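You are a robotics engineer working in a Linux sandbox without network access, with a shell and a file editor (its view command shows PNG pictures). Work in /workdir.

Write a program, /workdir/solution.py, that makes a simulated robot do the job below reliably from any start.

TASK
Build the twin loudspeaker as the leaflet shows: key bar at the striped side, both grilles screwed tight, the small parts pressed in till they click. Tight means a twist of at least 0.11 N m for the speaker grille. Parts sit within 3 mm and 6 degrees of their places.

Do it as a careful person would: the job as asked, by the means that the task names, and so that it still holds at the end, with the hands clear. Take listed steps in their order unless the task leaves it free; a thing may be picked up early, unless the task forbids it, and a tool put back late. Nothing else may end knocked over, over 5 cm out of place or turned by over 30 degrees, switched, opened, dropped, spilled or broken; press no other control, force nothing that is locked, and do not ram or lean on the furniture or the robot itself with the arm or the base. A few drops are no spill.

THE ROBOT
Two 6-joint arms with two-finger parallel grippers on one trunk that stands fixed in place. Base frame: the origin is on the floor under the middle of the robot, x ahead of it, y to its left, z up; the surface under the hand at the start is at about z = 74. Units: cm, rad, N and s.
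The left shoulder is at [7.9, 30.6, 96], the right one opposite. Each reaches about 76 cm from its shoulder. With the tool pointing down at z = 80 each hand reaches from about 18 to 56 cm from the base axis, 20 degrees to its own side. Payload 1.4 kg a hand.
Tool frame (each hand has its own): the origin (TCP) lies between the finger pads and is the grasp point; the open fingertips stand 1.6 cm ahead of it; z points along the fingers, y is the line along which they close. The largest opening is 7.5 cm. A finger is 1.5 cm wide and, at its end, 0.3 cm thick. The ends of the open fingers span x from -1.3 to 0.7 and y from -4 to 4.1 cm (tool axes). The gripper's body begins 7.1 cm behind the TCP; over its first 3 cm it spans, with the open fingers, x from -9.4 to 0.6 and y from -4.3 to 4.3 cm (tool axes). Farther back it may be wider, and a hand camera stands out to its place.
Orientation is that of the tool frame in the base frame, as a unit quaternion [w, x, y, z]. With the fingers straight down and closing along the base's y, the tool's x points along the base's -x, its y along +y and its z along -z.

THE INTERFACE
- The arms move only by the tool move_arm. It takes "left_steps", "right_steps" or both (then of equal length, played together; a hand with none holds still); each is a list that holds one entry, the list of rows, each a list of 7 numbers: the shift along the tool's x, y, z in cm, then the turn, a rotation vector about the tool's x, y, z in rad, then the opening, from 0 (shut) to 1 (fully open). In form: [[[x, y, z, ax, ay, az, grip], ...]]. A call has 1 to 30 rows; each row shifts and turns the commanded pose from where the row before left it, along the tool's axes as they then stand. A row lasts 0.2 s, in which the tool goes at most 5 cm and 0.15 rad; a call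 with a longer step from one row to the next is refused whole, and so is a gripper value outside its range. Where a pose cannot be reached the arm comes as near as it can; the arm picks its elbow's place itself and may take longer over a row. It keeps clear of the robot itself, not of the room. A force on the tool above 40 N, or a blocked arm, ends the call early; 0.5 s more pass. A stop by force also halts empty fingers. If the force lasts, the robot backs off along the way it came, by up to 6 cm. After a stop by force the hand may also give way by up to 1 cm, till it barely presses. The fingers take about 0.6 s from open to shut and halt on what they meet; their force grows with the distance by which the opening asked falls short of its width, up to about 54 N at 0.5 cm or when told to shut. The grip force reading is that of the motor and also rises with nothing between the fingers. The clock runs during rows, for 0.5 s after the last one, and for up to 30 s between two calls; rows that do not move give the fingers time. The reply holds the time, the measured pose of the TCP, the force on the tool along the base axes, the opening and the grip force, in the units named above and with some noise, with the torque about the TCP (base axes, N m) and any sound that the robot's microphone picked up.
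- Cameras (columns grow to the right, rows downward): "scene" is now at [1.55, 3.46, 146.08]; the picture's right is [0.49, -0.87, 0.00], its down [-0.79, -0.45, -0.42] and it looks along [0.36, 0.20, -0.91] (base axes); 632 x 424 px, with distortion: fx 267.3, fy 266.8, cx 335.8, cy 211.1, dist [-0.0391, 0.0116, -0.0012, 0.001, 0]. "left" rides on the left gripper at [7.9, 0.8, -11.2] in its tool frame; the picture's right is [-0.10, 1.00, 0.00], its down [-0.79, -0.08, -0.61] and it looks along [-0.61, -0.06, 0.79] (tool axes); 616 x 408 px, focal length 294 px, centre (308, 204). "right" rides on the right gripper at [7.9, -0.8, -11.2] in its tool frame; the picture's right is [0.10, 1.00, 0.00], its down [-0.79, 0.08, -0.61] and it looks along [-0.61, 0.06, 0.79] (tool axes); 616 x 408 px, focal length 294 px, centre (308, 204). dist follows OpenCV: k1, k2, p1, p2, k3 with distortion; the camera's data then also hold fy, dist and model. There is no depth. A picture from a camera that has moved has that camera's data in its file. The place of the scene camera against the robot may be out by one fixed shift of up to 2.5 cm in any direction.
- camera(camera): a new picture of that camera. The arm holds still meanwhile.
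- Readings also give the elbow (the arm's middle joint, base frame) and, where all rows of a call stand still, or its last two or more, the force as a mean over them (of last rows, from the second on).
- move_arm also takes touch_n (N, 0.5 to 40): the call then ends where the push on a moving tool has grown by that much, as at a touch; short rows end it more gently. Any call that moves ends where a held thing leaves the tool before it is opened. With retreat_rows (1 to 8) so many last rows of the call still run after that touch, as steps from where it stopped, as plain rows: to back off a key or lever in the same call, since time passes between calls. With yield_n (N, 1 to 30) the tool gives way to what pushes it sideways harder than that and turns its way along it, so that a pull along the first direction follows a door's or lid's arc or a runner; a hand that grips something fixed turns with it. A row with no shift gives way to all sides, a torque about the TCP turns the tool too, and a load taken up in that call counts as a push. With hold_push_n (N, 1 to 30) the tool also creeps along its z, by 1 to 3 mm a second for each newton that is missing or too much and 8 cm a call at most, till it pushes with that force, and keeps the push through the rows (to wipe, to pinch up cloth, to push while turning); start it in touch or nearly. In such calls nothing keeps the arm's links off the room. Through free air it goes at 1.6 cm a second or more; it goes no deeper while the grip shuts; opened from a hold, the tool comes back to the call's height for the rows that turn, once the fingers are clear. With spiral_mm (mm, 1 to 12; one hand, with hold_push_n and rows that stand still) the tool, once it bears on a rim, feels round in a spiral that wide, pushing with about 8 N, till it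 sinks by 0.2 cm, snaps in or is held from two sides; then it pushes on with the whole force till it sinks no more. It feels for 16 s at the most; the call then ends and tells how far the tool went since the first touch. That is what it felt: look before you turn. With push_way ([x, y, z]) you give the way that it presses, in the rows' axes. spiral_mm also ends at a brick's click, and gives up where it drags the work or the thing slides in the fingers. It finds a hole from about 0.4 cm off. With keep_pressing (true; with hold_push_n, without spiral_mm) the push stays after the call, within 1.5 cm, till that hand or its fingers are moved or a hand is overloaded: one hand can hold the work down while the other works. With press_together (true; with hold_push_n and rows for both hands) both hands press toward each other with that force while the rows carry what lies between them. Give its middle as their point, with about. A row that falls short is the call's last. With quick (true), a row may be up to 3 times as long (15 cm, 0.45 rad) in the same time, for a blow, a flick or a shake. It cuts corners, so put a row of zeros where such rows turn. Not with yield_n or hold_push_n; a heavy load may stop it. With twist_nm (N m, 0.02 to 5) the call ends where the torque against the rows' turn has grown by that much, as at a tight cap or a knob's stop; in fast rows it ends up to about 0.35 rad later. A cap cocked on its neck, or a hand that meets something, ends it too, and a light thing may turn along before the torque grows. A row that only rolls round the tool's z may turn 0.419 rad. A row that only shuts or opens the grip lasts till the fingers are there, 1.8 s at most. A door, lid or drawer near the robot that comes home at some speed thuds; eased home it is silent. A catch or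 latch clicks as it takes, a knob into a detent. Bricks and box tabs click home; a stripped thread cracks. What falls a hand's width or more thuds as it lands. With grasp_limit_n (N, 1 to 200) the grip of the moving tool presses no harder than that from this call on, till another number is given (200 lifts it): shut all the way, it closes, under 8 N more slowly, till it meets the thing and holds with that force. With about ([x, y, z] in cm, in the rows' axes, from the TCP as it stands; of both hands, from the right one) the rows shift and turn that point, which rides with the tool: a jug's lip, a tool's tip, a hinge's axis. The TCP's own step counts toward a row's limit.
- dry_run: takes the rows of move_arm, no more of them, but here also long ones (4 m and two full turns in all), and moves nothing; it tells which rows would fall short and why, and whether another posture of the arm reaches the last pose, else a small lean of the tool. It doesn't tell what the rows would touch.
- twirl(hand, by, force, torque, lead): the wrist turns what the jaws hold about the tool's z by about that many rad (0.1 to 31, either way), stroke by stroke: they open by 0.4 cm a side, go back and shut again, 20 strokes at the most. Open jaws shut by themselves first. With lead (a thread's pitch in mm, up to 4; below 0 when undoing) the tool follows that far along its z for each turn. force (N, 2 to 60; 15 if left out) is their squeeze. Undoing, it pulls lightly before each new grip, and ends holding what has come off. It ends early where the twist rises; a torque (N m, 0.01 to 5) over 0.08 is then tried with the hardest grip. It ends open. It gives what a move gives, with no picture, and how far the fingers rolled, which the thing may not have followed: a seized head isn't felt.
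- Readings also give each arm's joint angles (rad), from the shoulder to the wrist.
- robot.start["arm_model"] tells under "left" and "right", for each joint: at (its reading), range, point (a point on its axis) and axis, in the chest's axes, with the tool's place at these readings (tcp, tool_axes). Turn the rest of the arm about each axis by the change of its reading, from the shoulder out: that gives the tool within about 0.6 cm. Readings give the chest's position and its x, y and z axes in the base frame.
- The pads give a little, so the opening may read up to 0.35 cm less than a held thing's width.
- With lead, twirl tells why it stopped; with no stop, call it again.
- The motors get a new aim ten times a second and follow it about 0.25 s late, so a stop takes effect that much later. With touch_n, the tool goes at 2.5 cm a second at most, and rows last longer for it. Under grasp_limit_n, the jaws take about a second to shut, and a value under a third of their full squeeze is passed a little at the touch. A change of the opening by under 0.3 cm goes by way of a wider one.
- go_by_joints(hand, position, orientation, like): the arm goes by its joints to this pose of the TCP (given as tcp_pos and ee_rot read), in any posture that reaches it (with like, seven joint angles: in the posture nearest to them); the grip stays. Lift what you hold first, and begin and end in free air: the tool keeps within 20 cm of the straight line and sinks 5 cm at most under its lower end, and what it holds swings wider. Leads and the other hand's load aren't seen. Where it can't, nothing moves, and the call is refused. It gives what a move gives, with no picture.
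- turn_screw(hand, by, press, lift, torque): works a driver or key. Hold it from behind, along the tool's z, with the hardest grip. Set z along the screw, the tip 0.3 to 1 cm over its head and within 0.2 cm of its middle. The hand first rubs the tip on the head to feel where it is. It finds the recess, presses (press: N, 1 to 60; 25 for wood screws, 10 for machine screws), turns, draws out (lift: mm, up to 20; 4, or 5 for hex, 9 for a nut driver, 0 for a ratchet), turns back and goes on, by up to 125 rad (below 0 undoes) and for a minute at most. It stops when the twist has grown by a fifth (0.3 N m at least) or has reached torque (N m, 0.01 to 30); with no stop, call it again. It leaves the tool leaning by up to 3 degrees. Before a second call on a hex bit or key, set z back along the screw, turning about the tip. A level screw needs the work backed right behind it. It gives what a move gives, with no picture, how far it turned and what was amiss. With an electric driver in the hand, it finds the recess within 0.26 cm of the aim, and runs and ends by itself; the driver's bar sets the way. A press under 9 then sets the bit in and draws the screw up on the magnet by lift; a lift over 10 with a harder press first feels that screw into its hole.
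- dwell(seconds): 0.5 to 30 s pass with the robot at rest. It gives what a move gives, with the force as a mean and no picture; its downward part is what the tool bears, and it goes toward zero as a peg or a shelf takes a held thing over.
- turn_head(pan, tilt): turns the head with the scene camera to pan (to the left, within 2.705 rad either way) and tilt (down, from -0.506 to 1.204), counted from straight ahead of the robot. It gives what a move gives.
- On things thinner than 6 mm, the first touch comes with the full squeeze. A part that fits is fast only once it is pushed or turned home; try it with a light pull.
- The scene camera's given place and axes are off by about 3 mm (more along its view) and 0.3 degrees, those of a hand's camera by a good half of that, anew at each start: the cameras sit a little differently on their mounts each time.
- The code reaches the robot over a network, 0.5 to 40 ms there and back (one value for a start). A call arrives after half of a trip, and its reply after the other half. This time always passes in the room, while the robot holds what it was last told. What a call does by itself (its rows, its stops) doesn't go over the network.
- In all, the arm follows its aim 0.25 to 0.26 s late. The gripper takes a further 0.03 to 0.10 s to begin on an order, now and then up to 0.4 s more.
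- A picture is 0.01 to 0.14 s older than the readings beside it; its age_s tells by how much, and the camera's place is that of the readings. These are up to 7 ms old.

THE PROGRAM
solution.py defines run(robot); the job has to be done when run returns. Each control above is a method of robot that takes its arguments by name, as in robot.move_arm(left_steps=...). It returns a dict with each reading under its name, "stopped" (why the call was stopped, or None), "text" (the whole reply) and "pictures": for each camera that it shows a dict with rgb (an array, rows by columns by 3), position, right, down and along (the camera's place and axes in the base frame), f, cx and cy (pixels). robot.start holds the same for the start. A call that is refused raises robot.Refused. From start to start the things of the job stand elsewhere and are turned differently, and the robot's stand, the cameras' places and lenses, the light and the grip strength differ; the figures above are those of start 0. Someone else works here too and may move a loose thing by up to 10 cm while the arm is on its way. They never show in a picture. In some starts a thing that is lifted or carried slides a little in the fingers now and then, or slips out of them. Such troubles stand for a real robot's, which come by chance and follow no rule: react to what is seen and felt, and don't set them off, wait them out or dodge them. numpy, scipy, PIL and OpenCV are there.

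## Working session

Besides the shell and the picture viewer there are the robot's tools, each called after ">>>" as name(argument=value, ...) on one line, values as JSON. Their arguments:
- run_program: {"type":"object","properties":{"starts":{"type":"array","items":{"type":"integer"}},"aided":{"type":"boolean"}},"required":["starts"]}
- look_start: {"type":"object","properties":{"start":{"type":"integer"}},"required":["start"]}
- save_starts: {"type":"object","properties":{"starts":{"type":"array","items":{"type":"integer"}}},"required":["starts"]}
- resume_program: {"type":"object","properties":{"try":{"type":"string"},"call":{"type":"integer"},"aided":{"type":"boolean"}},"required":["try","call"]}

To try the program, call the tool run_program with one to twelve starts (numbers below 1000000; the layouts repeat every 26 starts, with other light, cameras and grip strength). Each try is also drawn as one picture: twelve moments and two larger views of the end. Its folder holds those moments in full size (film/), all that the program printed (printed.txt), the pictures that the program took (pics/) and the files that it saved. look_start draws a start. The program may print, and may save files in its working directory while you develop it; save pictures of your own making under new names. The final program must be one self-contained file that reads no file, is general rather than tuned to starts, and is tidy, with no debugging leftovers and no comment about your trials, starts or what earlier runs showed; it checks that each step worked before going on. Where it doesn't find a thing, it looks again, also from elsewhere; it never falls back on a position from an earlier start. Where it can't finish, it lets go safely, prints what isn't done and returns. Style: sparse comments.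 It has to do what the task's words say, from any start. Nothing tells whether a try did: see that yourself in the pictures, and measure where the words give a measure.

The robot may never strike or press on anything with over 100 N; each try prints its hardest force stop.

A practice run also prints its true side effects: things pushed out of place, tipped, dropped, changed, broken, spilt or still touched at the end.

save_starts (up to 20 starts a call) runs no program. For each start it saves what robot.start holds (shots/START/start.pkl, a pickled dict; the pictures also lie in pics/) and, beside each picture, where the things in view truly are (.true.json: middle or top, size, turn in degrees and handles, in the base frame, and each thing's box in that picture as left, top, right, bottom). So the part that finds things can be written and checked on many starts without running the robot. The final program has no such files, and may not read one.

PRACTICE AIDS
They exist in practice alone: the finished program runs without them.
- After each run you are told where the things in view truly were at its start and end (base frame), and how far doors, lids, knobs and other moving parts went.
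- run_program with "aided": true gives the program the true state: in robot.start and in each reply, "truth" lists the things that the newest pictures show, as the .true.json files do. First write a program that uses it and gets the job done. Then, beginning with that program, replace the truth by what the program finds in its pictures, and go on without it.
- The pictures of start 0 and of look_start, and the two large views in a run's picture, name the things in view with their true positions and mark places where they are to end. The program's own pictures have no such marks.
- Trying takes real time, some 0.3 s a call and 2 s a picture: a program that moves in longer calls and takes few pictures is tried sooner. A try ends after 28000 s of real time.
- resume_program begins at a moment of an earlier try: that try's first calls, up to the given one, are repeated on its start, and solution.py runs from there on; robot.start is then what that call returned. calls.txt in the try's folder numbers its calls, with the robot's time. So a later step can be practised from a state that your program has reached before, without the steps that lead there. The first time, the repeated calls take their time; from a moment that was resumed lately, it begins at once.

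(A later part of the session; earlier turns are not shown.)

```bash
cd /workdir && cat src/j_motion.py src/k_plan.py
```

```text
# ---------------------------------------------------------------- getting about

PARK = np.array([-1.5, -0.2, 1.6, 1.4, PI / 2, 0])
CELLS = np.array([(x, y, TABLE + 0.8) for x in np.arange(18, 86, 3.0) for y in np.arange(-90, 91, 3.0)])
TRUNK = Shape().box(0, 0, 14.5, 37, 60, 96)


def stance(azimuth, pitch):
    """The tool's axes with the fingers leaning by pitch toward azimuth."""
    return rz(azimuth) @ ry(-pitch) @ DOWN


def bearing(arm, point):
    d = point - shoulder(arm.side)
    return np.arctan2(d[1], d[0]), norm(d[:2])


class Motion(Sight):
    def __init__(self, robot):
        super().__init__(robot)
        self.dice = np.random.default_rng(0)
        self.unparked, self.unseen = set(self.arms), np.ones(len(CELLS))

    def obstacles(self, *skip):
        return [(t.shape, t.pose.inv, t.centre, t.kind.radius, t.pose(t.kind.hull)[:, 2].max())
                for t in self.things if t not in skip and not isinstance(t.parent, Arm)]

    @staticmethod
    def clearance(P, room, obstacles, far=3.0, table=True):
        out = min(far, (P[:, 2] - room).min() - TABLE if table else far)
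        if (P[:, 0] - room).min() < 14.5 + far:
            out = min(out, (TRUNK.distance(P) - room).min())
        low = P[:, 2] - room
        for shape, inverse, centre, radius, top in obstacles:
            k = np.flatnonzero(low < top + out)
            k = k[norm(P[k] - centre) - room[k] < radius + out]
            if len(k):
                out = min(out, (shape.distance(inverse(P[k])) - room[k]).min())
        return out

    def carried_points(self, arm):
        return arm.points(max(arm.width, arm.grip * OPEN), None if arm.held is None else arm.held.local(arm.held.kind.skin))

    @staticmethod
    def raised(arm, q, height):
        pose = arm.model(q)[0]
        inward = unit((shoulder(arm.side) - pose.p) * [1, 1, 0])
        for back in (0, 0.3, 0.7, 1.2):
            higher = arm.joints(pose.shifted(height * (UP + back * inward)), 0.0)
            if higher is not None:
                return higher
        return q - [0, height / 50, 0, 0, 0, 0]

    def route(self, arm, goal):
        """Readings that lead straight up, across in free air, and straight down to goal."""
        pts, room = self.carried_points(arm)
        obstacles, want = self.obstacles(), 2.2 + 1.5 * arm.doubt()

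        def free(qs):
            return self.clearance(np.concatenate([arm.model(q)[0](pts[::2]) for q in qs]), np.tile(room[::2], len(qs)),
                                  obstacles, want + 1)

        def ladder(q, extra):
            steps = [q]
            while len(steps) < 10 and (free(steps[-1:]) < want + 0.3 or extra > 0):
                extra -= 1.5 * (free(steps[-1:]) >= want + 0.3)
                steps.append(self.raised(arm, q, 1.5 * len(steps)))
            return steps

        best = -np.inf, None
        for extra, fold in ((0, 0), (1.5, 0), (3, 0), (6, 0), (3, 0.5), (6, 0.5), (9, 0), (6, 1)):
            up, down = ladder(arm.q, extra), ladder(goal, extra)
            across = [up[-1], down[-1]]
            if fold:
                tucked = [q + fold * np.r_[0, PARK[1:4] - q[1:4], 0, 0] for q in across]
                across[1:1] = tucked
            gap = min(free(np.linspace(a, b, 2 + int(norm(b - a) / 0.06))) for a, b in zip(across, across[1:]))
            if gap > best[0]:
                best = gap, up[1:] + across[1:-1] + down[::-1]
            if gap > want:
                break
        return best[1]

    def rise(self, arm, height=2.5):
        arm.lead([self.raised(arm, arm.q, h) for h in np.linspace(0, height, 4)[1:]], speed=0.4)

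    def travel(self, arm, goal, exact=False, speed=0.8):
        q = arm.joints(goal, 0.0) if isinstance(goal, Pose) else goal
        if q is None:
            raise Trouble("out of reach")
        for other in self.arms:
            if other is not arm and other in self.unparked and goal is not PARK:
                self.park(other)
        self.unparked.add(arm)
        for _ in range(2):
            if arm.adrift or norm(arm.aim - arm.q) > 0.05:
                self.rise(arm, 3)
                arm.resync(arm.q)
            if arm.lead(self.route(arm, q), speed=speed):
                return arm.resync(arm.aim) if exact else None
            arm.adrift = True
        raise Trouble("the %s arm was stopped on its way" % arm.side)

    def park(self, arm):
        if arm in self.unparked:
            self.travel(arm, PARK)
            self.unparked.discard(arm)

    def viewpoint(self, arm, point, azimuth, pitch, distance, row=130):
        R, mount = stance(azimuth, pitch), arm.mount
        return Pose(point - distance * unit(R @ mount.R @ [0, (row - 204) / 294, 1]) - R @ mount.p, R)

    def can_look(self, arm, pose, obstacles):
        pts, room = self.carried_points(arm)
        need = 1.5 + 2 * arm.doubt()
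        return arm.joints(pose, 0.08) is not None and self.clearance(pose(pts), room, obstacles, need + 1) > need

    def look_at(self, point, distance=24, avoid=(), thing=None, arms=None):
        """A hand camera's view of point, from another side than those in avoid, or None."""
        obstacles, options = self.obstacles(), []
        for arm in arms or self.arms:
            azimuth, reach = bearing(arm, point)
            for turn in (0, 0.4, -0.4, 0.9, -0.9, 1.5, -1.5):
                for pitch in (0.15, -0.15, 0.4, 0.65):
                    for far in (1, 1.25, 1.55):
                        pose = self.viewpoint(arm, point, azimuth + turn, pitch, distance * far)
                        eye = pose(arm.mount.p)
                        same = sum(np.exp(-(norm(unit(eye - point) - unit(e - point)) / 0.35) ** 2) for e in avoid)
                        cost = 0.2 * abs(turn) + abs(pitch - 0.15) + 2 * (far - 1) + 2 * same + reach / 40
                        options.append((cost + 0.5 * (arm not in self.unparked), arm, pose, eye))
        best = np.inf, None, None
        for cost, arm, pose, eye in sorted(options, key=lambda o: o[0]):
            if cost < best[0] and self.can_look(arm, pose, obstacles):
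                rim = point + circle(0, 0, 0.8, 0, 6)
                hidden = np.any([t.shape.hides(t.pose.inv(rim), t.pose.inv(eye), 0.2) for t in self.things
                                 if t is not thing and 1 < norm(t.centre - point) < 30] + [np.zeros(6)], 0).mean()
                stretch = max(BEND + 0.7 - arm.joints(pose)[2], 0)
                best = min(best, (cost + 3 * hidden + 2 * stretch, arm, pose), key=lambda o: o[0])
        if best[1] is not None:
            self.travel(best[1], best[2])
            return best[1].view()

    def orient(self, view, thing):
        """Observe a nearly symmetric thing, and weigh up which way round it stands."""
        others, pose = self.covers(view, thing.centre, thing.kind.radius, thing), thing.local
        fits = []
        for turn in (0, PI):
            thing.local = pose @ Pose(R=rz(turn))
            fits.append(thing.sight(view, others))
        flip = int(fits[1].match > fits[0].match)
        best, half = fits[flip], Pose(R=rz(PI))
        thing.local = pose @ half if flip and best.good else pose
        if best.good:
            other = track(view, thing.shape, best.pose @ half, prior_info([0.05] * 3 + [0.005] * 3), others, (2, 1.5, 1.5))
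            lead = (best.match - other.match) * best.count + (1 - 2 * flip) * thing.lead
            thing.accept(view, best)
            thing.local = thing.local @ half if lead < 0 else thing.local
            thing.lead, thing.sure = abs(lead), abs(lead) > 70
        return best.good

    def calibrate(self, arm, looks):
        """Learn the arm's errors by looking at the large things from many postures."""
        good = 0
        for _ in range(looks + 6):
            targets = [t for t in self.things if t.name in ("case", "baffle", "rack")]
            obstacles, best = self.obstacles(), (-np.inf, None)
            for _ in range(150):
                thing = targets[self.dice.integers(len(targets))]
                first = arm.doubt() > 0.8
                point = thing.centre + [*self.dice.uniform(-3, 3, 2) * (not first), 1]
                turn, pitch = self.dice.uniform([-1.6, -0.25], [1.6, 0.7]) * (0.5 if first else 1)
                pose = self.viewpoint(arm, point, bearing(arm, point)[0] + turn, pitch, self.dice.uniform(20, 32) + 10 * first, 115)
                q = arm.joints(pose, 0.1)
                if q is not None and self.can_look(arm, pose, obstacles):
                    S = self.belief.spread(self.belief.rows((arm.at, arm.model(q)[1])) * np.c_[[1, 1, 1, 15, 15, 15]])
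                    gain = (1 if first else np.trace(S)) * (0.4 if thing.name == "rack" else 1 if thing.sure else 2) \
                        / norm(pose(arm.mount.p) - point)
                    best = max(best, (gain * self.dice.uniform(0.7, 1), pose), key=lambda o: o[0])
            if best[1] is None:
                break
            self.travel(arm, best[1])
            good += self.see_large(arm.view())
            if good >= looks:
                return True
        return False

    @staticmethod
    def in_sight(view, P, things, margin):
        seen = view.clear(view.project(P), margin)
        for t in things:
            if t.name in LARGE:
                seen &= ~t.shape.hides(t.pose.inv(P), t.pose.inv(view.cam.p), 0.5)
        return seen

    def share_seen(self, view, thing):
        pose = thing.pose
        P = pose(thing.kind.skin)
        if view.cam.inv(P)[:, 2].min() < 2:
            return 0.0
        seen = view.clear(view.project(P), 2)
        for shape, at, grow in self.covers(view, thing.centre, thing.kind.radius, thing):
            seen &= ~shape.hides(at.inv(P), at.inv(view.cam.p), -0.03)
        return seen.mean()

    def see_large(self, view):
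        """Observe the case, baffle and rack as far as they show. Tells whether one was found."""
        found = False
        shown = [(self.share_seen(view, t), t) for t in self.things if t.name in ("case", "baffle", "rack")]
        for share, thing in sorted(shown, key=lambda s: -s[0] / norm(s[1].centre - view.cam.p)):
            if share > 0.4 and norm(thing.centre - view.cam.p) < 55:
                if thing.kind.period > PI and not thing.sure:
                    found |= self.orient(view, thing)
                else:
                    good = self.observe(view, thing).good or share > 0.6 and self.follow(view, thing)
                    thing.astray = not good and (thing.astray or share > 0.8)
                    found |= good
        return found

    def follow(self, view, thing):
        """Observe a large thing that may have been pushed a little, with what is built into it."""
        root, kept = lineage(thing)[0], self.belief.P.copy()
        root.stir(1.2, 0.06)
        if self.observe(view, thing, 0.55).good:
            return True
        self.belief.P = kept
        return False

    def scan(self, view, within=36):
        """Bring the list up to date with all that a close view shows."""
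        self.see_large(view)
        near = np.flatnonzero((norm(CELLS - view.cam.p) < within) & (view.cam.inv(CELLS)[:, 2] > 5))
        self.unseen[near[self.in_sight(view, CELLS[near], self.things, 12)]] *= 0.2
        known, doubtful = [], []
        for t in list(self.things):
            plain = t.name in SMALL and t.parent is None and norm(t.centre - view.cam.p) < within \
                and self.share_seen(view, t) > 0.85
            (doubtful if plain and not (t.sure and self.confirm(view, t)) else known).append(t)
        for guess in self.find_small(view, known, within + 4):
            centre = guess.pose(KINDS[guess.name].centre)
            sure = guess.seen > 0.8 and guess.match > (0.55 if guess.pose.tilt < 0.01 else 0.42) and guess.share > 0.3
            twins = [t for t in self.things if t.name in SMALL and t.parent is None and norm(t.centre - centre) < 1.3
                     or t in doubtful and t.name == guess.name and norm(t.centre - centre) < 3]
            if guess.pose.tilt > 0.01:
                sure &= any(t.name == guess.name and t.pose.R[:, 2] @ guess.pose.R[:, 2] > 0.85 for t in twins)
            if sure or guess.match > 0.4 and not any(t in known for t in twins):
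                for t in twins:
                    self.forget(t)
                thing = self.note_down(view, guess.name, guess.pose, 0.15)
                thing.sure = sure and self.observe(view, thing, 0.4).good
        for t in doubtful:
            if t in self.things:
                self.forget(t)

    def confirm(self, view, thing):
        """Observe a thing, if its edges are plain, or faint and its colours are there."""
        fit = thing.sight(view, self.covers(view, thing.centre, thing.kind.radius, thing), 0.42 if thing.pose.tilt < 0.01 else 0.33)
        if fit.good and not (thing.sure and fit.match > 0.54):
            centre = fit.pose(thing.kind.centre)
            half = int(1.4 * thing.kind.radius * view.f[0] / view.cam.inv(centre)[2]) + 3
            patch = Patch(view, self.colours(view), view.project(centre), half, view.blind)
            fit.good = patch.judge(thing.name, fit.pose).share > 0.15
        if fit.good:
            thing.accept(view, fit)
        return fit.good

    def survey(self, pan=0.0):
        for arm in self.arms:
            self.park(arm)
        self.robot.turn_head(pan=pan, tilt=1.0)
        view = self.head.view()
        if self.table is None:
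            self.find_table(view)
        if not self.named("leaflet"):
            self.find_leaflet(view)
        self.find_large(view)
        for guess in self.find_small(view, list(self.things), 150, topple=False):
            if guess.match > 0.3 and min(bearing(arm, guess.pose.p)[1] for arm in self.arms) < 80:
                self.note_down(view, guess.name, guess.pose, 0.3)
        return view

    def inspect(self, distance=26):
        """Have a close look at each thing that isn't known for sure."""
        eyes = []
        for _ in range(40):
            todo = [t for t in self.things if t.name in SMALL and not t.sure]
            if not todo:
                return
            side = -1 if self.arms[1] in self.unparked else 1
            thing = max(todo, key=lambda t: side * t.centre[1])
            spot = thing.centre
            before = [eye for at, eye in eyes if norm(at - spot) < 2]
            near = [t.centre for t in todo if norm(t.centre - spot) < 12 and not before and distance > 20]
            view = len(before) < 4 and self.look_at(np.mean(near + [spot], 0), 19 if before else distance, before, thing)
            if view:
                eyes.append((spot, view.cam.p))
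                self.scan(view)
            else:
                self.forget(thing)


# ---------------------------------------------------------------- choosing grips and places

TURNS = (0, 0.3, -0.3, 0.6, -0.6, 0.9, -0.9, 1.2, -1.2, 1.5, -1.5, 1.85, -1.85)
PITCHES = (0.17, 0.0, 0.32, -0.2, 0.46, 0.58, 0.7, 0.8, 0.9, -0.4, -0.55)
< truncated lines 307-337 >
...strain, self.opening, self.askew = cost, None, askew

    @property
    def onset(self):
        return self.askew @ self.tool


class Place:
    """Where a held thing is to go, how far short of it the fingers let it come, and how wide they may open there."""

    def __init__(self, pose, cost, short, opening):
        self.pose, self.cost, self.short, self.opening = pose, cost, short, opening


def heading(R):
    return np.arctan2(-R[0, 1], R[1, 1])


def pitch_of(R):
    return np.arctan2(-R[2, 0], -R[2, 2])


class Planner(Motion):
    @staticmethod
    def strain(arm, pose):
        """What it costs to work with the tool at this pose; infinite if it can't be done."""
        q = arm.joints(pose, 0.04)
        if q is None or arm.joints(pose.shifted(3 * UP), 0.01) is None:
            return np.inf
        margin = np.minimum(q - Q_LO, Q_HI - q)
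        pitch = pitch_of(pose.R)
        return 4 * np.maximum(0.2 - margin, 0).sum() + 2 * max(0.65 + BEND - q[2], 0) + 0.12 * abs(q[5]) \
            + 0.3 * abs(q[4] - PI / 2) + abs(pitch - 0.15) + 2 * max(pitch - 0.5, 0) + max(-pitch, 0)

    def hand_gap(self, arm, pose, width, obstacles, table=True):
        pts, room = arm.points(width)
        gap = self.clearance(pose(pts), room, obstacles, 1.5, False)
        return min(gap, (pose(pts)[:, 2] - room).min() - TABLE + 0.2) if table else gap

    def grips(self, thing):
        """All grips that an arm can reach, the best first. Whether they are free is left to vet."""
        pose, out = thing.pose, []
        for rank, (point, closing, width, reach) in enumerate(thing.kind.grips):
            spot, any_way = pose(point), closing is None and abs(pose.R[2, 2]) > 0.97
            for arm in self.arms:
                azimuth, far = bearing(arm, spot)
                if any_way:
                    ways = [rz(azimuth + turn)[:, 1] for turn in TURNS]
                else:
                    y = unit(np.cross(UP, pose.R[:, 2])) if closing is None else pose.R @ rz(closing)[:, 0]
                    ways = [y, -y] if abs(y[2]) < 0.75 else []
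                for y in ways * int(far < 77):
                    z = unit(y * y[2] - UP)
                    square = np.c_[np.cross(y, z), y, z]
                    off, styles = wrap(azimuth - heading(square)), [(0, 0, 0, reach, PITCHES, 0.1 * rank)]
                    if far > (60 if abs(off) < 0.8 else 52) and abs(off) < (0.1 if any_way else 1.6):
                        spare = 0.07 * width if closing is None else np.ptp(pose(thing.kind.hull) @ square[:, 0]) / 2 - 0.7
                        styles += [(skew, roll, share * spare, 1.42, FAR_PITCHES, 1 + 5 * abs(skew) + 6 * abs(roll) + share)
                                   for skew in {0, np.clip(off, -0.3, 0.3), np.clip(off, -0.6, 0.6)} for share in (0, 0.5, 1)
                                   for roll in (0, 0.2, -0.2, 0.4, -0.4)[:5 if far > 69 else 1]]
                    for skew, roll, back, out_by, pitches, penalty in styles:
                        middle = spot + back * square[:, 0]
                        for pitch in pitches:
                            R = square @ ry(-pitch)
                            askew = Pose(spot, rz(skew) @ rotm(roll * R[:, 2])) @ Pose(-spot)
                            tool = Pose(middle - R @ [0.05 + 0.25 * np.sin(pitch) * (out_by == reach), 0, out_by], R)
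                            tool.p[2] += max(TABLE + 0.14 - tool(finger_points(width))[:, 2].min(), 0)
                            cost = self.strain(arm, askew @ tool) + penalty + thing.kind.mass * 1.5 * norm((middle - thing.centre)[:2])
                            if cost < np.inf:
                                out.append(Grip(arm, pose.inv @ tool, pose.inv(middle), width, cost, pose.inv @ askew @ pose))
        return sorted(out, key=lambda g: g.cost)

    def vet(self, thing, grip, obstacles):
        """Find how wide the fingers may open on their way to a grip."""
        for rise in np.arange(0, 0.4 if thing.parent is None else 0.6, 0.05):
            lifted = grip.tool.shifted(rise * thing.pose.R[2])
            if thing.shape.distance(lifted(finger_points(grip.width + 0.5))).min() > 0.1 and (
                    thing.parent is None or self.hand_gap(grip.arm, thing.pose @ lifted, grip.width + 0.4, obstacles) > 0.2):
                break
        else:
            return False
        arm, tool = grip.arm, thing.pose @ grip.askew @ lifted
        span = grip.width + norm(rotv(grip.askew.R)) * thing.kind.radius * 1.4
        for penalty, extra in ((0, 1.8), (0.2, 1.2), (0.7, 0.7), (1.5, 0.4)):
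            opening = min(span + extra, OPEN)
            gap = min(self.hand_gap(arm, tool.shifted(h * UP), w, obstacles)
                      for h, w in ((0, opening), (0, grip.width), (1.5, opening), (3, opening)))
            if gap > 0.2 and thing.shape.distance(thing.pose.inv(tool(finger_points(opening)))).min() > 0.09:
                view = self.hiding(tool.shifted(2 * UP)(arm.mount.p), thing.centre, thing)
                grip.tool, grip.opening = lifted, opening
                grip.cost += penalty + 2 * max(0.3 - gap, 0) + 3 * view + max(0.8 - opening + span, 0)
                return True
        return False

    def hiding(self, eye, point, but=None):
        """The share of a spot that things hide from eye."""
        rim = point + circle(0, 0, 0.8, 0, 6)
        return np.any([t.shape.hides(t.pose.inv(rim), t.pose.inv(eye), 0.1) for t in self.things
                       if t is not but and norm(t.centre - point) < 18 + t.kind.radius] + [np.zeros(6)], 0).mean()

    def place(self, grip, pose, obstacles, short=0.0, limit=np.inf):
        """Whether the grip can bring its thing to within short above this pose."""
        arm, tool = grip.arm, pose @ grip.tool
        if limit <= 0 or not -0.7 < pitch_of(tool.R) < 1.2 or abs(tool.R[2, 1]) > 0.75:
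            return None
        cost = self.strain(arm, tool) + 2 * abs(tool.R[2, 1])
        rise = 0.0
        while rise <= short and cost + rise < limit:
            gap = self.hand_gap(arm, tool.shifted(rise * UP), grip.width, obstacles)
            for penalty, extra in ((0, 1.0), (0.4, 0.5)) * int(gap > 0.04):
                opening = min(grip.width + extra, OPEN)
                if all(self.hand_gap(arm, tool.shifted((rise + h) * UP), opening, obstacles) > (0.12 if h else 0.04) for h in (0, 0.5, 2)):
                    return Place(pose, cost + penalty + rise, rise, opening)
            rise += max(0.06, 0.05 - gap)
        return None

    def placing(self, grip, kind, pose, obstacles, short=0.1, limit=np.inf):
        """The best place among those that the thing's symmetry makes alike, or None."""
        y = grip.tool.R[:, 1]
        if kind.period:
            turns = np.arange(0, 6.28, kind.period)
        elif abs(pose.R[2, 2]) > 0.97:
            turns = (bearing(grip.arm, pose.p)[0] - heading(pose.R @ grip.tool.R) + np.array(TURNS)) * np.sign(pose.R[2, 2])
        else:
            turns = np.arctan2(pose.R[2, 1], pose.R[2, 0]) - np.arctan2(y[1], y[0]) + np.array([PI / 2, -PI / 2])
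        best = None
        for turn in turns:
            found = self.place(grip, pose @ Pose(R=rz(turn)), obstacles, short, limit)
            if found and found.cost < limit:
                best, limit = found, found.cost
        return best

    def offers(self, thing, obstacles):
        """The free grips, about the best first, without those that a round thing makes alike."""
        given = []
        for grip in self.grips(thing):
            key = grip.arm, round(pitch_of(thing.pose.R @ grip.tool.R), 2)
            if given.count(key) < 3 and self.vet(thing, grip, obstacles):
                if not thing.kind.period and abs(thing.pose.R[2, 2]) > 0.97:
                    given += [key] * (3 if grip.cost < grip.strain + 0.1 else 1)
                given += [key] * int(grip.strain > 3)
                yield grip

    def choose(self, thing, pose, short=0.1, offers=None, obstacles=None, lean=np.inf):
        """The cheapest way to bring a thing to a pose in one move: cost, grip and place."""
        obstacles, best = obstacles or self.obstacles(thing), (np.inf, None, None)
        for grip in offers or self.offers(thing, obstacles):
            if grip.strain > best[0]:
                break
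            cost = grip.cost + 0.2 * (grip.arm not in self.unparked) + 20 * max(pitch_of(grip.tool.R) - lean, 0)
            place = self.placing(grip, thing.kind, pose, obstacles, short, best[0] - cost)
            if place:
                best = cost + place.cost, grip, place
        return best

    def room_at(self, points, but, keep_off=None):
        """How far each point of the table is from everything on it, and from the case if it stood at keep_off."""
        P = np.c_[points, np.full(len(points), TABLE + 0.3)]
        out = np.minimum(self.inland(P), P[:, 0] - 19)
        if keep_off is not None:
            out = np.minimum(out, norm(np.maximum(np.abs(keep_off.inv(P)[:, :2]) - [11.3, 5.8], 0)) - 0.7)
        for t in self.things:
            if t is not but and t.parent is None:
                lo, hi, Q = t.kind.hull.min(0)[:2], t.kind.hull.max(0)[:2], t.pose.inv(P)[:, :2]
                gap = norm(Q - np.clip(Q, lo, hi)) if t.name in LARGE else norm((P - t.centre)[:, :2]) - t.kind.radius
                out = np.minimum(out, gap - 1.0 * (t.name in ("case", "leaflet")))
        return out

    def spots(self, thing, toward, keep_off=None):
        """Free spots of the table within easy reach as cost, place and turn (None for any), the best first."""
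        grid = np.stack(np.meshgrid(np.arange(22, 58, 2.0), np.arange(-56, 57, 2.0)), -1).reshape(-1, 2)
        far = np.array([norm(grid - shoulder(arm.side)[:2]) for arm in toward]).min(0)
        grid, far = grid[(far < 56) & (far > 24)], far[(far < 56) & (far > 24)]
        cost = 0.12 * np.maximum(far - 43, 0) + 0.1 * np.maximum(30 - far, 0) + 0.02 * norm(grid - thing.centre[:2])
        if thing.name in SMALL:
            room = self.room_at(grid, thing, keep_off) - thing.kind.radius
            out = [(c + 0.25 * max(5.5 - r, 0), p, None) for c, p, r in zip(cost, grid, room) if r > 1.5]
        else:
            plan = np.array([(x, y, 0) for x in np.linspace(-11, 11, 11) for y in np.linspace(-5.5, 5.5, 6)])
            out = []
            for yaw in np.arange(12) * PI / 12:
                room = self.room_at((grid[:, None] + (plan @ rz(yaw).T)[:, :2]).reshape(-1, 2), thing, keep_off)
                out += [(c + 0.5 * max(3 - r, 0), p, yaw) for c, p, r in zip(cost, grid, room.reshape(len(grid), -1).min(1)) if r > 1.0]
        return sorted(out, key=lambda o: o[0])

    def staging(self, thing, seat=None, keep_off=None):
        """The cheapest way to put a thing down elsewhere, from where it goes well to its seat: cost, grip and place."""
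        kind, here, obstacles = thing.kind, thing.local, self.obstacles(thing)
        offers = list(self.offers(thing, obstacles))
        toward = [min(self.arms, key=lambda a: bearing(a, seat.pose.p)[1])] if seat else self.arms
        spots, options = [], []
        for cost, spot, yaw in self.spots(thing, toward, keep_off) + self.spots(thing, self.arms, keep_off):
            reached = any(bearing(arm, np.r_[spot, 0])[1] < 60 for arm in {g.arm for g in offers})
            if reached and len(spots) < 6 and all(norm(spot - p) > 9 or yaw != y for _, p, y in spots):
                spots.append((cost, spot, yaw))
        for cost, spot, yaw in spots * bool(offers):
            for R in kind.rests[:1] if here.tilt < 0.1 else kind.rests:
                level = abs(R[2, 2]) > 0.999
                for turn in np.arange(0, kind.period + 0.01 if level else 6.28, PI / 6) if yaw is None else (yaw, yaw + PI):
                    pose = kind.resting(*spot, rz(turn) @ R)
                    first, grip, place = self.choose(thing, pose, 0.1, offers, obstacles)
                    if grip and (norm(pose.p - here.p) > 5 or norm(place.pose.minus(here)[3:]) > 0.4):
                        options.append((first + cost, grip, place))
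        best = np.inf, None, None
        for cost, grip, place in sorted(options, key=lambda o: o[0])[:40]:
            if cost + 0.5 < best[0]:
                thing.local = place.pose
                onward = self.choose(thing, seat.pose, seat.short, lean=seat.lean)[0] if seat else np.inf
                thing.local = here
                best = min(best, (cost + min(onward, 7 * bool(seat) + 2 * place.pose.tilt), grip, place), key=lambda o: o[0])
        return best

    def accessible(self, seat, obstacles):
        """Whether some grip leaves room for the hand at a seat."""
        thing = self.named(seat.name)[0]
        here, thing.local = thing.local, seat.pose
        grips, thing.local = self.grips(thing), here
        high = seat.pose.shifted(seat.short * UP)
        return any(self.hand_gap(g.arm, high @ g.tool, g.width + 1, obstacles) > 0.2 for g in grips if g.cost < 1.3)

    def bench_spots(self, case):
        """Poses for the case in good reach of the arms, with what stands in their way, the best first."""
        out, pose = [], case.local
        others = [t for t in self.things if t is not case and t.parent is None]
        skins = [t.pose(t.kind.skin if t.name in LARGE else t.kind.centre[None]) for t in others]
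        marks = np.array([(*p, 0) for p in COLLARS + POSTS])
        corners = np.array([(x, y, 0) for x in (-11.3, 11.3) for y in (-5.8, 5.8)])
        bases = np.array([shoulder(side)[:2] for side in SIDES])
        P = np.concatenate(skins)
        starts = np.cumsum([0] + [len(s) for s in skins])[:-1]
        size = np.array([0 if t.name in LARGE else t.kind.radius for t in others])
        fixed = np.array([t.name in ("rack", "leaflet") for t in others])
        dear = np.array([9.0 if t.name == "baffle" else 4.0 if t.kind.size < 3.5 else 2.5 for t in others])
        poses = [flat(x, y, pose.yaw + turn) for x in np.arange(24, 48, 2.0) for y in np.arange(-24, 25, 2.0)
                 for turn in np.radians(np.arange(-90, 91, 15))]
        for at in poses + [pose]:
            far = norm(at(marks)[:, None, :2] - bases)
            if far[:2].min(1).max() > 45.5 or far.min() < 24 or self.inland(at(corners)).min() < 0.5 or at(corners)[:, 0].min() < 19:
                continue
            gap = np.minimum.reduceat(norm(np.maximum(np.abs(at.inv(P)[:, :2]) - [11.3, 5.8], 0)), starts) - size
            blocked = (gap < 1.2) & (at is not pose)
            if not (blocked & fixed).any():
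                cost = dear[blocked].sum() + 0.6 * (np.maximum(3.5 - gap, 0) * ~blocked * ~fixed).sum() \
                    + 0.2 * np.maximum(far.max(0) - 48, 0).sum() + 1.5 * (at is not pose) + 0.5 * abs(wrap(at.yaw - pose.yaw)) \
                    + 0.5 * max(far[:2].min(1).max() - 42, 0)
                out.append((cost, at, [t for t, b in zip(others, blocked) if b]))
        return sorted(out, key=lambda o: o[0])
```

```bash
cd /workdir && cat src/f_arm.py src/g_things.py
```

```text
# ---------------------------------------------------------------- an arm

MOUNT, ZERO, GIVE, STAND, SLACK, WANDER = slice(0, 6), slice(6, 12), slice(12, 18), slice(18, 23), slice(23, 29), slice(29, 35)
WANDER_SIGMA = np.radians([0.07, 0.07, 0.1, 0.12, 0.08, 0.12])
BACKLASH = np.radians([0.125, 0.01, 0.01, 0.02, 0.05, 0.03])
STIFFNESS = np.array([80.0, 80, 80, 10, 10, 10])
SMOOTH = [1, 3, 4]


class Trouble(Exception):
    """A step can't be done as planned."""


class Lost(Exception):
    """A thing isn't where it was thought to be."""


class Arm:
    """Tracks the aim that the robot holds, and models where the hand truly is for a joint reading."""

    def __init__(self, robot, side, belief):
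        self.robot, self.side, self.belief = robot, side, belief
        self.at = belief.block(np.r_[0.15, 0.15, 0.18, [0.0025] * 3, 0.016, 0.022, 0.016, 0.05, 0.035, 0.05, 0, 0.003, 0.004, 0.012, 0.012, 0.012,
                                     [0.3] * 3, 0.015, 0.02, 0.35 * BACKLASH, WANDER_SIGMA])
        self.x[SLACK], self.x[GIVE] = BACKLASH, [0, 0.002, 0.002, 0.011, 0.011, 0.011]
        self.q, self.slack, self.bias, self.drag, self.load = None, np.zeros(6), np.zeros(6), np.zeros(6), 0.0
        self.grip, self.held, self.hold, self.told, self.adrift, self.clicks = 1.0, None, None, [], True, 0
        self.note(robot.start)
        self.aim = self.q.copy()
        self.body, self.room = body_points(side)

    @property
    def x(self):
        return self.belief.x[self.at]

    @property
    def mount(self):
        return cam_mount(self.side).nudged(self.x[MOUNT])

    @property
    def tool(self):
        return self.model(self.q)[0]

    pose = tool

    def errors(self):
        return self.belief.rows((self.at, self.model(self.q)[1]))

    def points(self, width=None, load=None):
        """Points of the hand, and of a load in the tool's frame, with the room that each needs."""
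        more = finger_points(self.width if width is None else width)
        if load is not None:
            more = np.r_[more, load]
        return np.r_[self.body, more], np.r_[self.room, np.zeros(len(more))]

    def doubt(self):
        return np.sqrt(np.linalg.eigvalsh(self.belief.spread(self.errors()[:3]))[-1])

    def torques(self, q):
        pts, axes, tool = chain(self.side, q)
        spots = [(pts[1] + pts[2]) / 2, (pts[2] + pts[3]) / 2, (pts[3] + pts[4]) / 2,
                 tool([-4.4, 0, -15]), tool([-4, 0, -9]), tool.p]
        mass = np.triu(np.ones((6, 6)), -1) * [1.3, 1.0, 0.45, 0.4, 0.7, self.load]
        lever = mass @ spots - mass.sum(1)[:, None] * pts
        return 0.0981 * (lever[:, 0] * axes[:, 1] - lever[:, 1] * axes[:, 0])

    def stand(self):
        x, p = self.x[STAND], shoulder(self.side)
        return Pose(p + x[:3], rotm([x[3], x[4], 0])) @ Pose(-p)

    def bent(self, q):
        x = self.x
        return x[ZERO] + x[GIVE] * self.torques(q) - x[SLACK] * self.slack + x[WANDER]

    def model(self, q):
        """The tool's true pose, and how it changes with the arm's errors."""
        pts, axes, tool = chain(self.side, q + self.bent(q))
        J = np.vstack([np.cross(axes, tool.p - pts).T, axes.T])
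        A = np.c_[np.zeros((6, 6)), J, J * self.torques(q), carried(pts[0], tool.p)[:, :5], -J * self.slack, J]
        return self.stand() @ tool, A

    def joints(self, pose, margin=0.03):
        """The readings at which the tool truly has this pose, or None."""
        true = ik(self.side, self.stand().inv @ pose)
        if true is None:
            return None
        q = true - self.bent(true - self.x[ZERO])
        return q if np.all(q > Q_LO + margin) and np.all(q < Q_HI - margin) and q[2] > BEND + 0.1 + 2 * margin else None

    def note(self, reply):
        q = np.delete(reply[self.side + "_joint angles"], 2)
        self.read = Pose(reply[self.side + "_tcp_pos"],
                         Rotation.from_quat(np.roll(reply[self.side + "_ee_rot"], -1)).as_matrix())
        J = jacobian(self.side, q)
        noise = np.diag(np.square([8, 8, 8, 0.7, 0.7, 0.7]))
        self.moved(q + J.T @ np.linalg.solve(J @ J.T + noise, self.read.minus(fk(self.side, q))))
        self.width, self.force = reply[self.side + "_gripper_width"], np.array(reply[self.side + "_force"])
        self.reply, self.twist = reply, reply[self.side + "_ft_torque"][2]
        sounds = " ".join(line for line in reply["text"].split("\n") if line.startswith("heard"))
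        self.clicks += "snap" in sounds or "click" in sounds

    def moved(self, q):
        if self.q is not None:
            step = q - self.q
            self.slack = np.clip(self.slack + step / BACKLASH, -1, 1)
            at = slice(self.at.start + WANDER.start, self.at.stop)
            self.belief.fade(at, np.exp(-norm(step) / 0.5 - 0.03 * min(norm(step) / 0.005, 1)), WANDER_SIGMA)
        self.q = q

    def view(self, pic=None):
        """A picture of the hand's camera, placed as the model has it."""
        view = View(pic or self.robot.camera(camera=self.side)["pictures"][self.side])
        nominal = cam_mount(self.side)
        self.told.append((self.read.inv @ view.told).minus(nominal))
        read = view.told @ nominal.nudged(np.median(self.told, 0)).inv
        J = jacobian(self.side, self.q)
        self.moved(self.q + J.T @ np.linalg.solve(J @ J.T + np.eye(6) * 0.01, read.minus(fk(self.side, self.q))))
        view.blind, view.owner = gripper_mask(view, self.mount, self.width), self
        self.place_camera(view)
        return view

    def place_camera(self, view):
        tool, A = self.model(self.q)
        view.cam = tool @ self.mount
        A = carried(tool.p, view.cam.p) @ A
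        A[:, MOUNT] = np.kron(np.eye(2), tool.R)
        view.errors = self.at, A

    def find_fingers(self, view):
        """Learn how the camera sits on the hand from where it sees the fingers."""
        blind, view.blind, view.cam = view.blind, np.zeros_like(view.blind), self.mount
        view.blind[284:] = True
        G = self.belief.rows((slice(self.at.start, self.at.start + 6), -carried(view.cam.p, np.zeros(3))))
        S = self.belief.spread(G) + np.diag(np.square([0.015, 0.008, 0.015, 0.001, 0.001, 0.001]))
        fit = seek(view, finger_shape(self.width), Pose(), np.linalg.inv(S), 11, reaches=(4, 3, 2, 1.5, 1.5))
        if fit.match > 0.6:
            self.belief.learn(G, S, fit.pose.minus(Pose()), fit.info)
        view.blind = gripper_mask(view, self.mount, self.width)
        self.place_camera(view)
        return fit.match > 0.6

    def friction(self, q):
        """How far each joint trails its aim."""
        t = np.abs(self.torques(q))
        return np.radians([0.15, 0.1 + 0.068 * t[1], 0.07 + 0.045 * t[2], 0.22 + 0.1 * t[3], 0.3, 0.24]) * (1 + self.drag)

    def spring(self, q, force, point):
        """How far each joint's aim must lie ahead for a point of the tool to exert a force."""
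        pts, axes, tool = chain(self.side, q + self.bent(q))
        return np.cross(axes, tool(point) - pts) @ force / 100 / STIFFNESS

    def neutral(self, q):
        """The aim at which the joints rest at q without help from their friction."""
        if self.held is None:
            return q + self.bias
        return q + self.bias + self.spring(q, 9.81 * self.load * UP, self.held.local(self.held.kind.centre))

    def row(self, a, b, grip):
        step = a.inv @ b
        return [*map(float, step.p), *map(float, rotv(step.R)), float(grip)]

    def send(self, rows, **options):
        """Play rows. Tells whether the robot's aim has followed them all."""
        self.note(self.robot.move_arm(**{self.side + "_steps": [rows]}, **options))
        short = self.reply["stopped"] or "out of reach" in self.reply["text"]
        if short:
            self.aim = self.q.copy()
            self.adrift |= "is now the measured one" not in self.reply["text"]
        if self.held and self.width < max(self.hold.width - 0.6, 0.6 * self.hold.width):
            raise Lost(self.unload(None))
        return not short

    def unload(self, host):
        thing, self.held, self.hold, self.load = self.held, None, None, 0.0
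        thing.attach(host)
        return thing

    def play(self, path, speed=1.0, rest=0, **options):
        """Lead the aim through joint positions. Tells whether it got to the last one."""
        path = [np.clip(q, np.maximum(Q_LO + 0.01, [-9, -9, BEND + 0.08, -9, -9, -9]), Q_HI - 0.01) for q in path]
        rows, pose = [], fk(self.side, self.aim)
        for a, b in zip([self.aim] + path, path):
            v = jacobian(self.side, (a + b) / 2) @ (b - a)
            pace = min(speed, np.interp(min(a[2], b[2]) - BEND, [0.3, 0.7], [0.2, 1]))
            n = int(max(norm(v[:3]) / 4.9, norm(v[3:]) / 0.147, abs(b[2] - a[2]) / 0.2) / pace) + 1
            while True:
                poses = [pose] + [fk(self.side, a + (b - a) * (i + 1) / n) for i in range(n)]
                leg = np.array([self.row(p, r, self.grip) for p, r in zip(poses, poses[1:])])
                if norm(leg[:, :3]).max() < 4.95 * speed and norm(leg[:, 3:6]).max() < 0.149:
                    break
                n += 1
            rows, pose = rows + leg.tolist(), poses[-1]
        rows += [self.row(pose, pose, self.grip)] * rest
        if not all(self.send(rows[i:i + 30], **options) for i in range(0, len(rows), 30)):
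            return False
        self.aim = path[-1]
        return True

    def resync(self, q):
        """In free air: give the robot its aim anew. The rows' sum drifts, and some stops leave it unknown."""
        pose = fk(self.side, q)
        try:
            self.note(self.robot.go_by_joints(hand=self.side, position=pose.p.tolist(), like=np.insert(q, 2, 0).tolist(),
                                              orientation=np.roll(Rotation.from_matrix(pose.R).as_quat(), 1).tolist()))
        except self.robot.Refused:
            return
        self.aim, self.adrift = q, bool(self.reply["stopped"])

    def lead(self, path, **options):
        """Like play, for readings to be reached: the aim runs ahead of them by the joints' friction."""
        aims, way = [], np.clip((self.aim - self.neutral(self.q)) / self.friction(self.q), -1, 1)
        for a, b in zip([self.q] + path, path):
            way = np.clip(way + (b - a) / np.radians(0.1), -1, 1) * (np.abs(b - a) > np.radians(0.03))
            aims.append(self.neutral(b) + way * self.friction(b))
        return self.play(aims, **options)

    def line(self, goal, start=None, step=1.5):
        """Readings along a straight way of the tool, or None."""
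        start = start or self.tool
        d = goal.minus(start)
        n = int(max(norm(d[:3]) / step, norm(d[3:]) / 0.14)) + 1
        path = [self.joints(start.nudged(d * (i + 1) / n), 0.0) for i in range(n)]
        return None if any(q is None for q in path) else path

    def poised(self, step):
        """The aim at which the joints are about to take this step, and the others rest."""
        lag, way = self.aim - self.neutral(self.q), np.sign(step)
        play = self.friction(self.q)
        return self.neutral(self.q) + np.where(step == 0, 0.3 * np.clip(lag, -play, play), way * np.clip(lag * way, play, 2.5 * play))

    def leverage(self, q, point):
        tool, A = self.model(q)
        return carried(tool.p, tool(point)) @ A[:, ZERO]

    def settle(self, goal, within, tries=8, point=(0, 0, 0), turn=0.012):
        """Creep till a point of the tool is within so much of its place. Small errors are left to the wrist."""
        weight = 1 / np.r_[np.zeros(3) + within, np.zeros(3) + turn]
        for left in range(tries, -1, -1):
            miss = np.r_[goal(point) - self.tool(point), goal.minus(self.tool)[3:]] * weight
            if np.abs(miss).max() < 1 or not left:
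                break
            step, before = self.fewest_joints(self.leverage(self.q, point) * weight[:, None], miss), self.q
            if not self.play([self.poised(step) + step]):
                raise Trouble("the %s arm was stopped" % self.side)
            way, play = np.sign(step), self.friction(self.q)
            more = np.clip((self.aim - self.neutral(self.q)) / play - way, -0.6, 0.6) * ((self.q - before) * way > 0.002)
            self.bias = np.clip(self.bias + 0.08 * more * play, -0.5 * play, 0.5 * play)
            self.drag = np.clip(self.drag + 0.12 * more * way, -0.4, 0.8)
        return np.abs(miss).max()

    @staticmethod
    def fewest_joints(J, miss):
        """The step that removes most of the miss, given that each joint that moves lands a little off."""
        scatter = norm(J, 0) * np.radians([0.09, 0.12, 0.3, 0.13, 0.12, 0.12])
        best = np.inf, None
        for n in range(1, 64):
            use = np.array([n >> j & 1 for j in range(6)], bool)
            step = np.zeros(6)
            step[use] = np.linalg.solve(J[:, use].T @ J[:, use] + np.eye(use.sum()) / 0.04 ** 2, J[:, use].T @ miss)
            cost = norm(miss - J @ step) ** 2 + 0.5 * (scatter[use] ** 2).sum()
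            if cost < best[0]:
                best = cost, step
        return best[1]

    def glide(self, shift, point):
        """A short straight move of a point of the tool. The elbow, which sticks and jerks, stays out of it."""
        n = int(norm(shift) / 0.3) + 1
        steps = np.zeros((n + 1, 6))
        for i in range(n):
            steps[i + 1] = steps[i]
            steps[i + 1, SMOOTH] += np.linalg.solve(self.leverage(self.q + steps[i], point)[:3, SMOOTH], shift / n)
        steps *= np.abs(steps[-1]) > np.radians(0.06)
        return self.play(list(self.poised(steps[-1]) + steps))

    def bear(self, force, point):
        """In touch with something: press straight down on it with so many newtons."""
        ahead = self.spring(self.q, -force * UP, point)
        aim = self.neutral(self.q) + ahead + 0.5 * np.clip(ahead, -self.friction(self.q), self.friction(self.q))
        return self.play(list(np.linspace(self.aim, aim, 5)[1:]), rest=1)

    def set_grip(self, width, rest=1, **options):
        self.grip = float(np.clip(width / OPEN, 0, 1))
        return self.send([[0.0] * 6 + [self.grip]] * rest, **options)


# ---------------------------------------------------------------- the head and the things

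class Head:
    def __init__(self, robot, belief):
        self.robot, self.belief = robot, belief
        self.at = belief.block([1.2, 1.2, 1.2, 0.006, 0.006, 0.006])

    def view(self, pic=None):
        view = View(pic or self.robot.camera(camera="scene")["pictures"]["scene"])
        view.owner = self
        self.place_camera(view)
        return view

    def place_camera(self, view):
        view.cam, view.errors = view.told.nudged(self.belief.x[self.at]), (self.at, np.eye(6))


def lineage(thing):
    return lineage(thing.parent) + [thing] if isinstance(thing.parent, Thing) else [thing]


class Thing:
    """Its pose is kept against its parent: the room, a hand or another thing."""

    def __init__(self, belief, name, pose, spread):
        self.belief, self.name, self.kind = belief, name, KINDS[name]
        self.shape, self.sure, self.fitted, self.clicked, self.astray = self.kind.shape, False, False, False, False
        self.at, self.lead = belief.block(np.ones(6)), 0.0
        self.put(pose, spread)
        belief.things.append(self)

    def __repr__(self):
        return "%s at %.1f, %.1f" % (self.name, *self.centre[:2])

    def put(self, pose, spread, turn=None):
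        self.parent, self.local = None, pose
        lean = 0.001 if pose.tilt < 0.01 else 0.04
        turn = turn or min(spread / self.kind.radius, 0.15) * (1 if self.kind.period or lean > 0.01 else 0.05)
        self.belief.reset(self.at, [spread, spread, 0.01 + lean, lean, lean, turn])

    def stir(self, shift, turn, rise=0.0, lean=0.0):
        self.belief.loosen(self.at, [shift, shift, rise, lean, lean, turn])

    @property
    def pose(self):
        return self.local if self.parent is None else self.parent.pose @ self.local

    @property
    def centre(self):
        return self.pose(self.kind.centre)

    def errors(self):
        if self.parent is None:
            return self.belief.rows((self.at, np.eye(6)))
        base = self.parent.pose
        return self.belief.rows((self.at, np.kron(np.eye(2), base.R))) \
            + carried(base.p, base(self.local.p)) @ self.parent.errors()

    def attach(self, parent):
        pose, G = self.pose, self.errors()
        if parent is not None:
            base = parent.pose
            G = np.kron(np.eye(2), base.R.T) @ (G - carried(base.p, pose.p) @ parent.errors())
            pose = base.inv @ pose
        self.belief.redefine(self.at, G)
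        self.parent, self.local = parent, pose

    def expected(self, view):
        """How the thing's apparent pose hangs on the belief, and its covariance."""
        at, A = view.errors
        p = self.pose.p
        G = self.errors() - self.belief.rows((at, carried(view.cam.p, p) @ A))
        ray = p - view.cam.p
        S = self.belief.spread(G) + np.diag(np.square([0.012] * 3 + [0.0012 + 0.025 / self.kind.size ** 2] * 3))
        blur = 0.0012 if self.name in LARGE else (0.003 if self.kind.size > 4.5 else 0.005) * (1 + isinstance(self.parent, Arm))
        S[:3, :3] += np.outer(ray, ray) * (blur * norm(ray) / self.kind.size) ** 2
        return G, S

    def sight(self, view, others=(), least=0.45):
        """Find it in a view near where it is expected."""
        G, S = self.expected(view)
        pose, size = self.pose, self.kind.size
        across = np.linalg.svd([pose.p - view.cam.p])[2][1:]
        reach = 3 * np.sqrt(np.linalg.eigvalsh(across @ S[:3, :3] @ across.T)[-1]) * view.f[0] / norm(pose.p - view.cam.p)
        info = np.linalg.inv(S)
        if reach < 3.5:
            fit = track(view, self.shape, pose, info, others, (3, 2, 1.5, 1.5))
        else:
            steps = min(int(2 * np.sqrt(S[5, 5]) * size / 1.2), 12)
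            turns = np.outer(np.arange(-steps, steps + 1), [0, 0, 0, 0, 0, 1.2 / size])
            fit = seek(view, self.shape, pose, info, min(reach, 70), others, turns)
        if self.name in LARGE and view.dist is None:
            least = max(least, 0.62 if reach > 12 else 0.54)
            if reach > 6 and fit.match < 0.68 and fit.count > 100:
                nudges = np.random.default_rng(0).multivariate_normal(np.zeros(6), 1.5 * S, 20)
                nudges[:, :3] -= nudges[:, :3] @ across.T @ across
                fit = max(fit, seek(view, self.shape, pose, info, min(reach, 70), others, nudges, tries=5), key=lambda f: f.match)
        change = fit.pose.minus(pose)
        fit.surprise = change @ np.linalg.solve(S, change)
        fit.good = fit.match > least and fit.surprise < 40 and fit.count > 5
        return fit

    def accept(self, view, fit):
        G, S = self.expected(view)
        self.belief.learn(G, S, fit.pose.minus(self.pose), fit.info)
        view.owner.place_camera(view)
```

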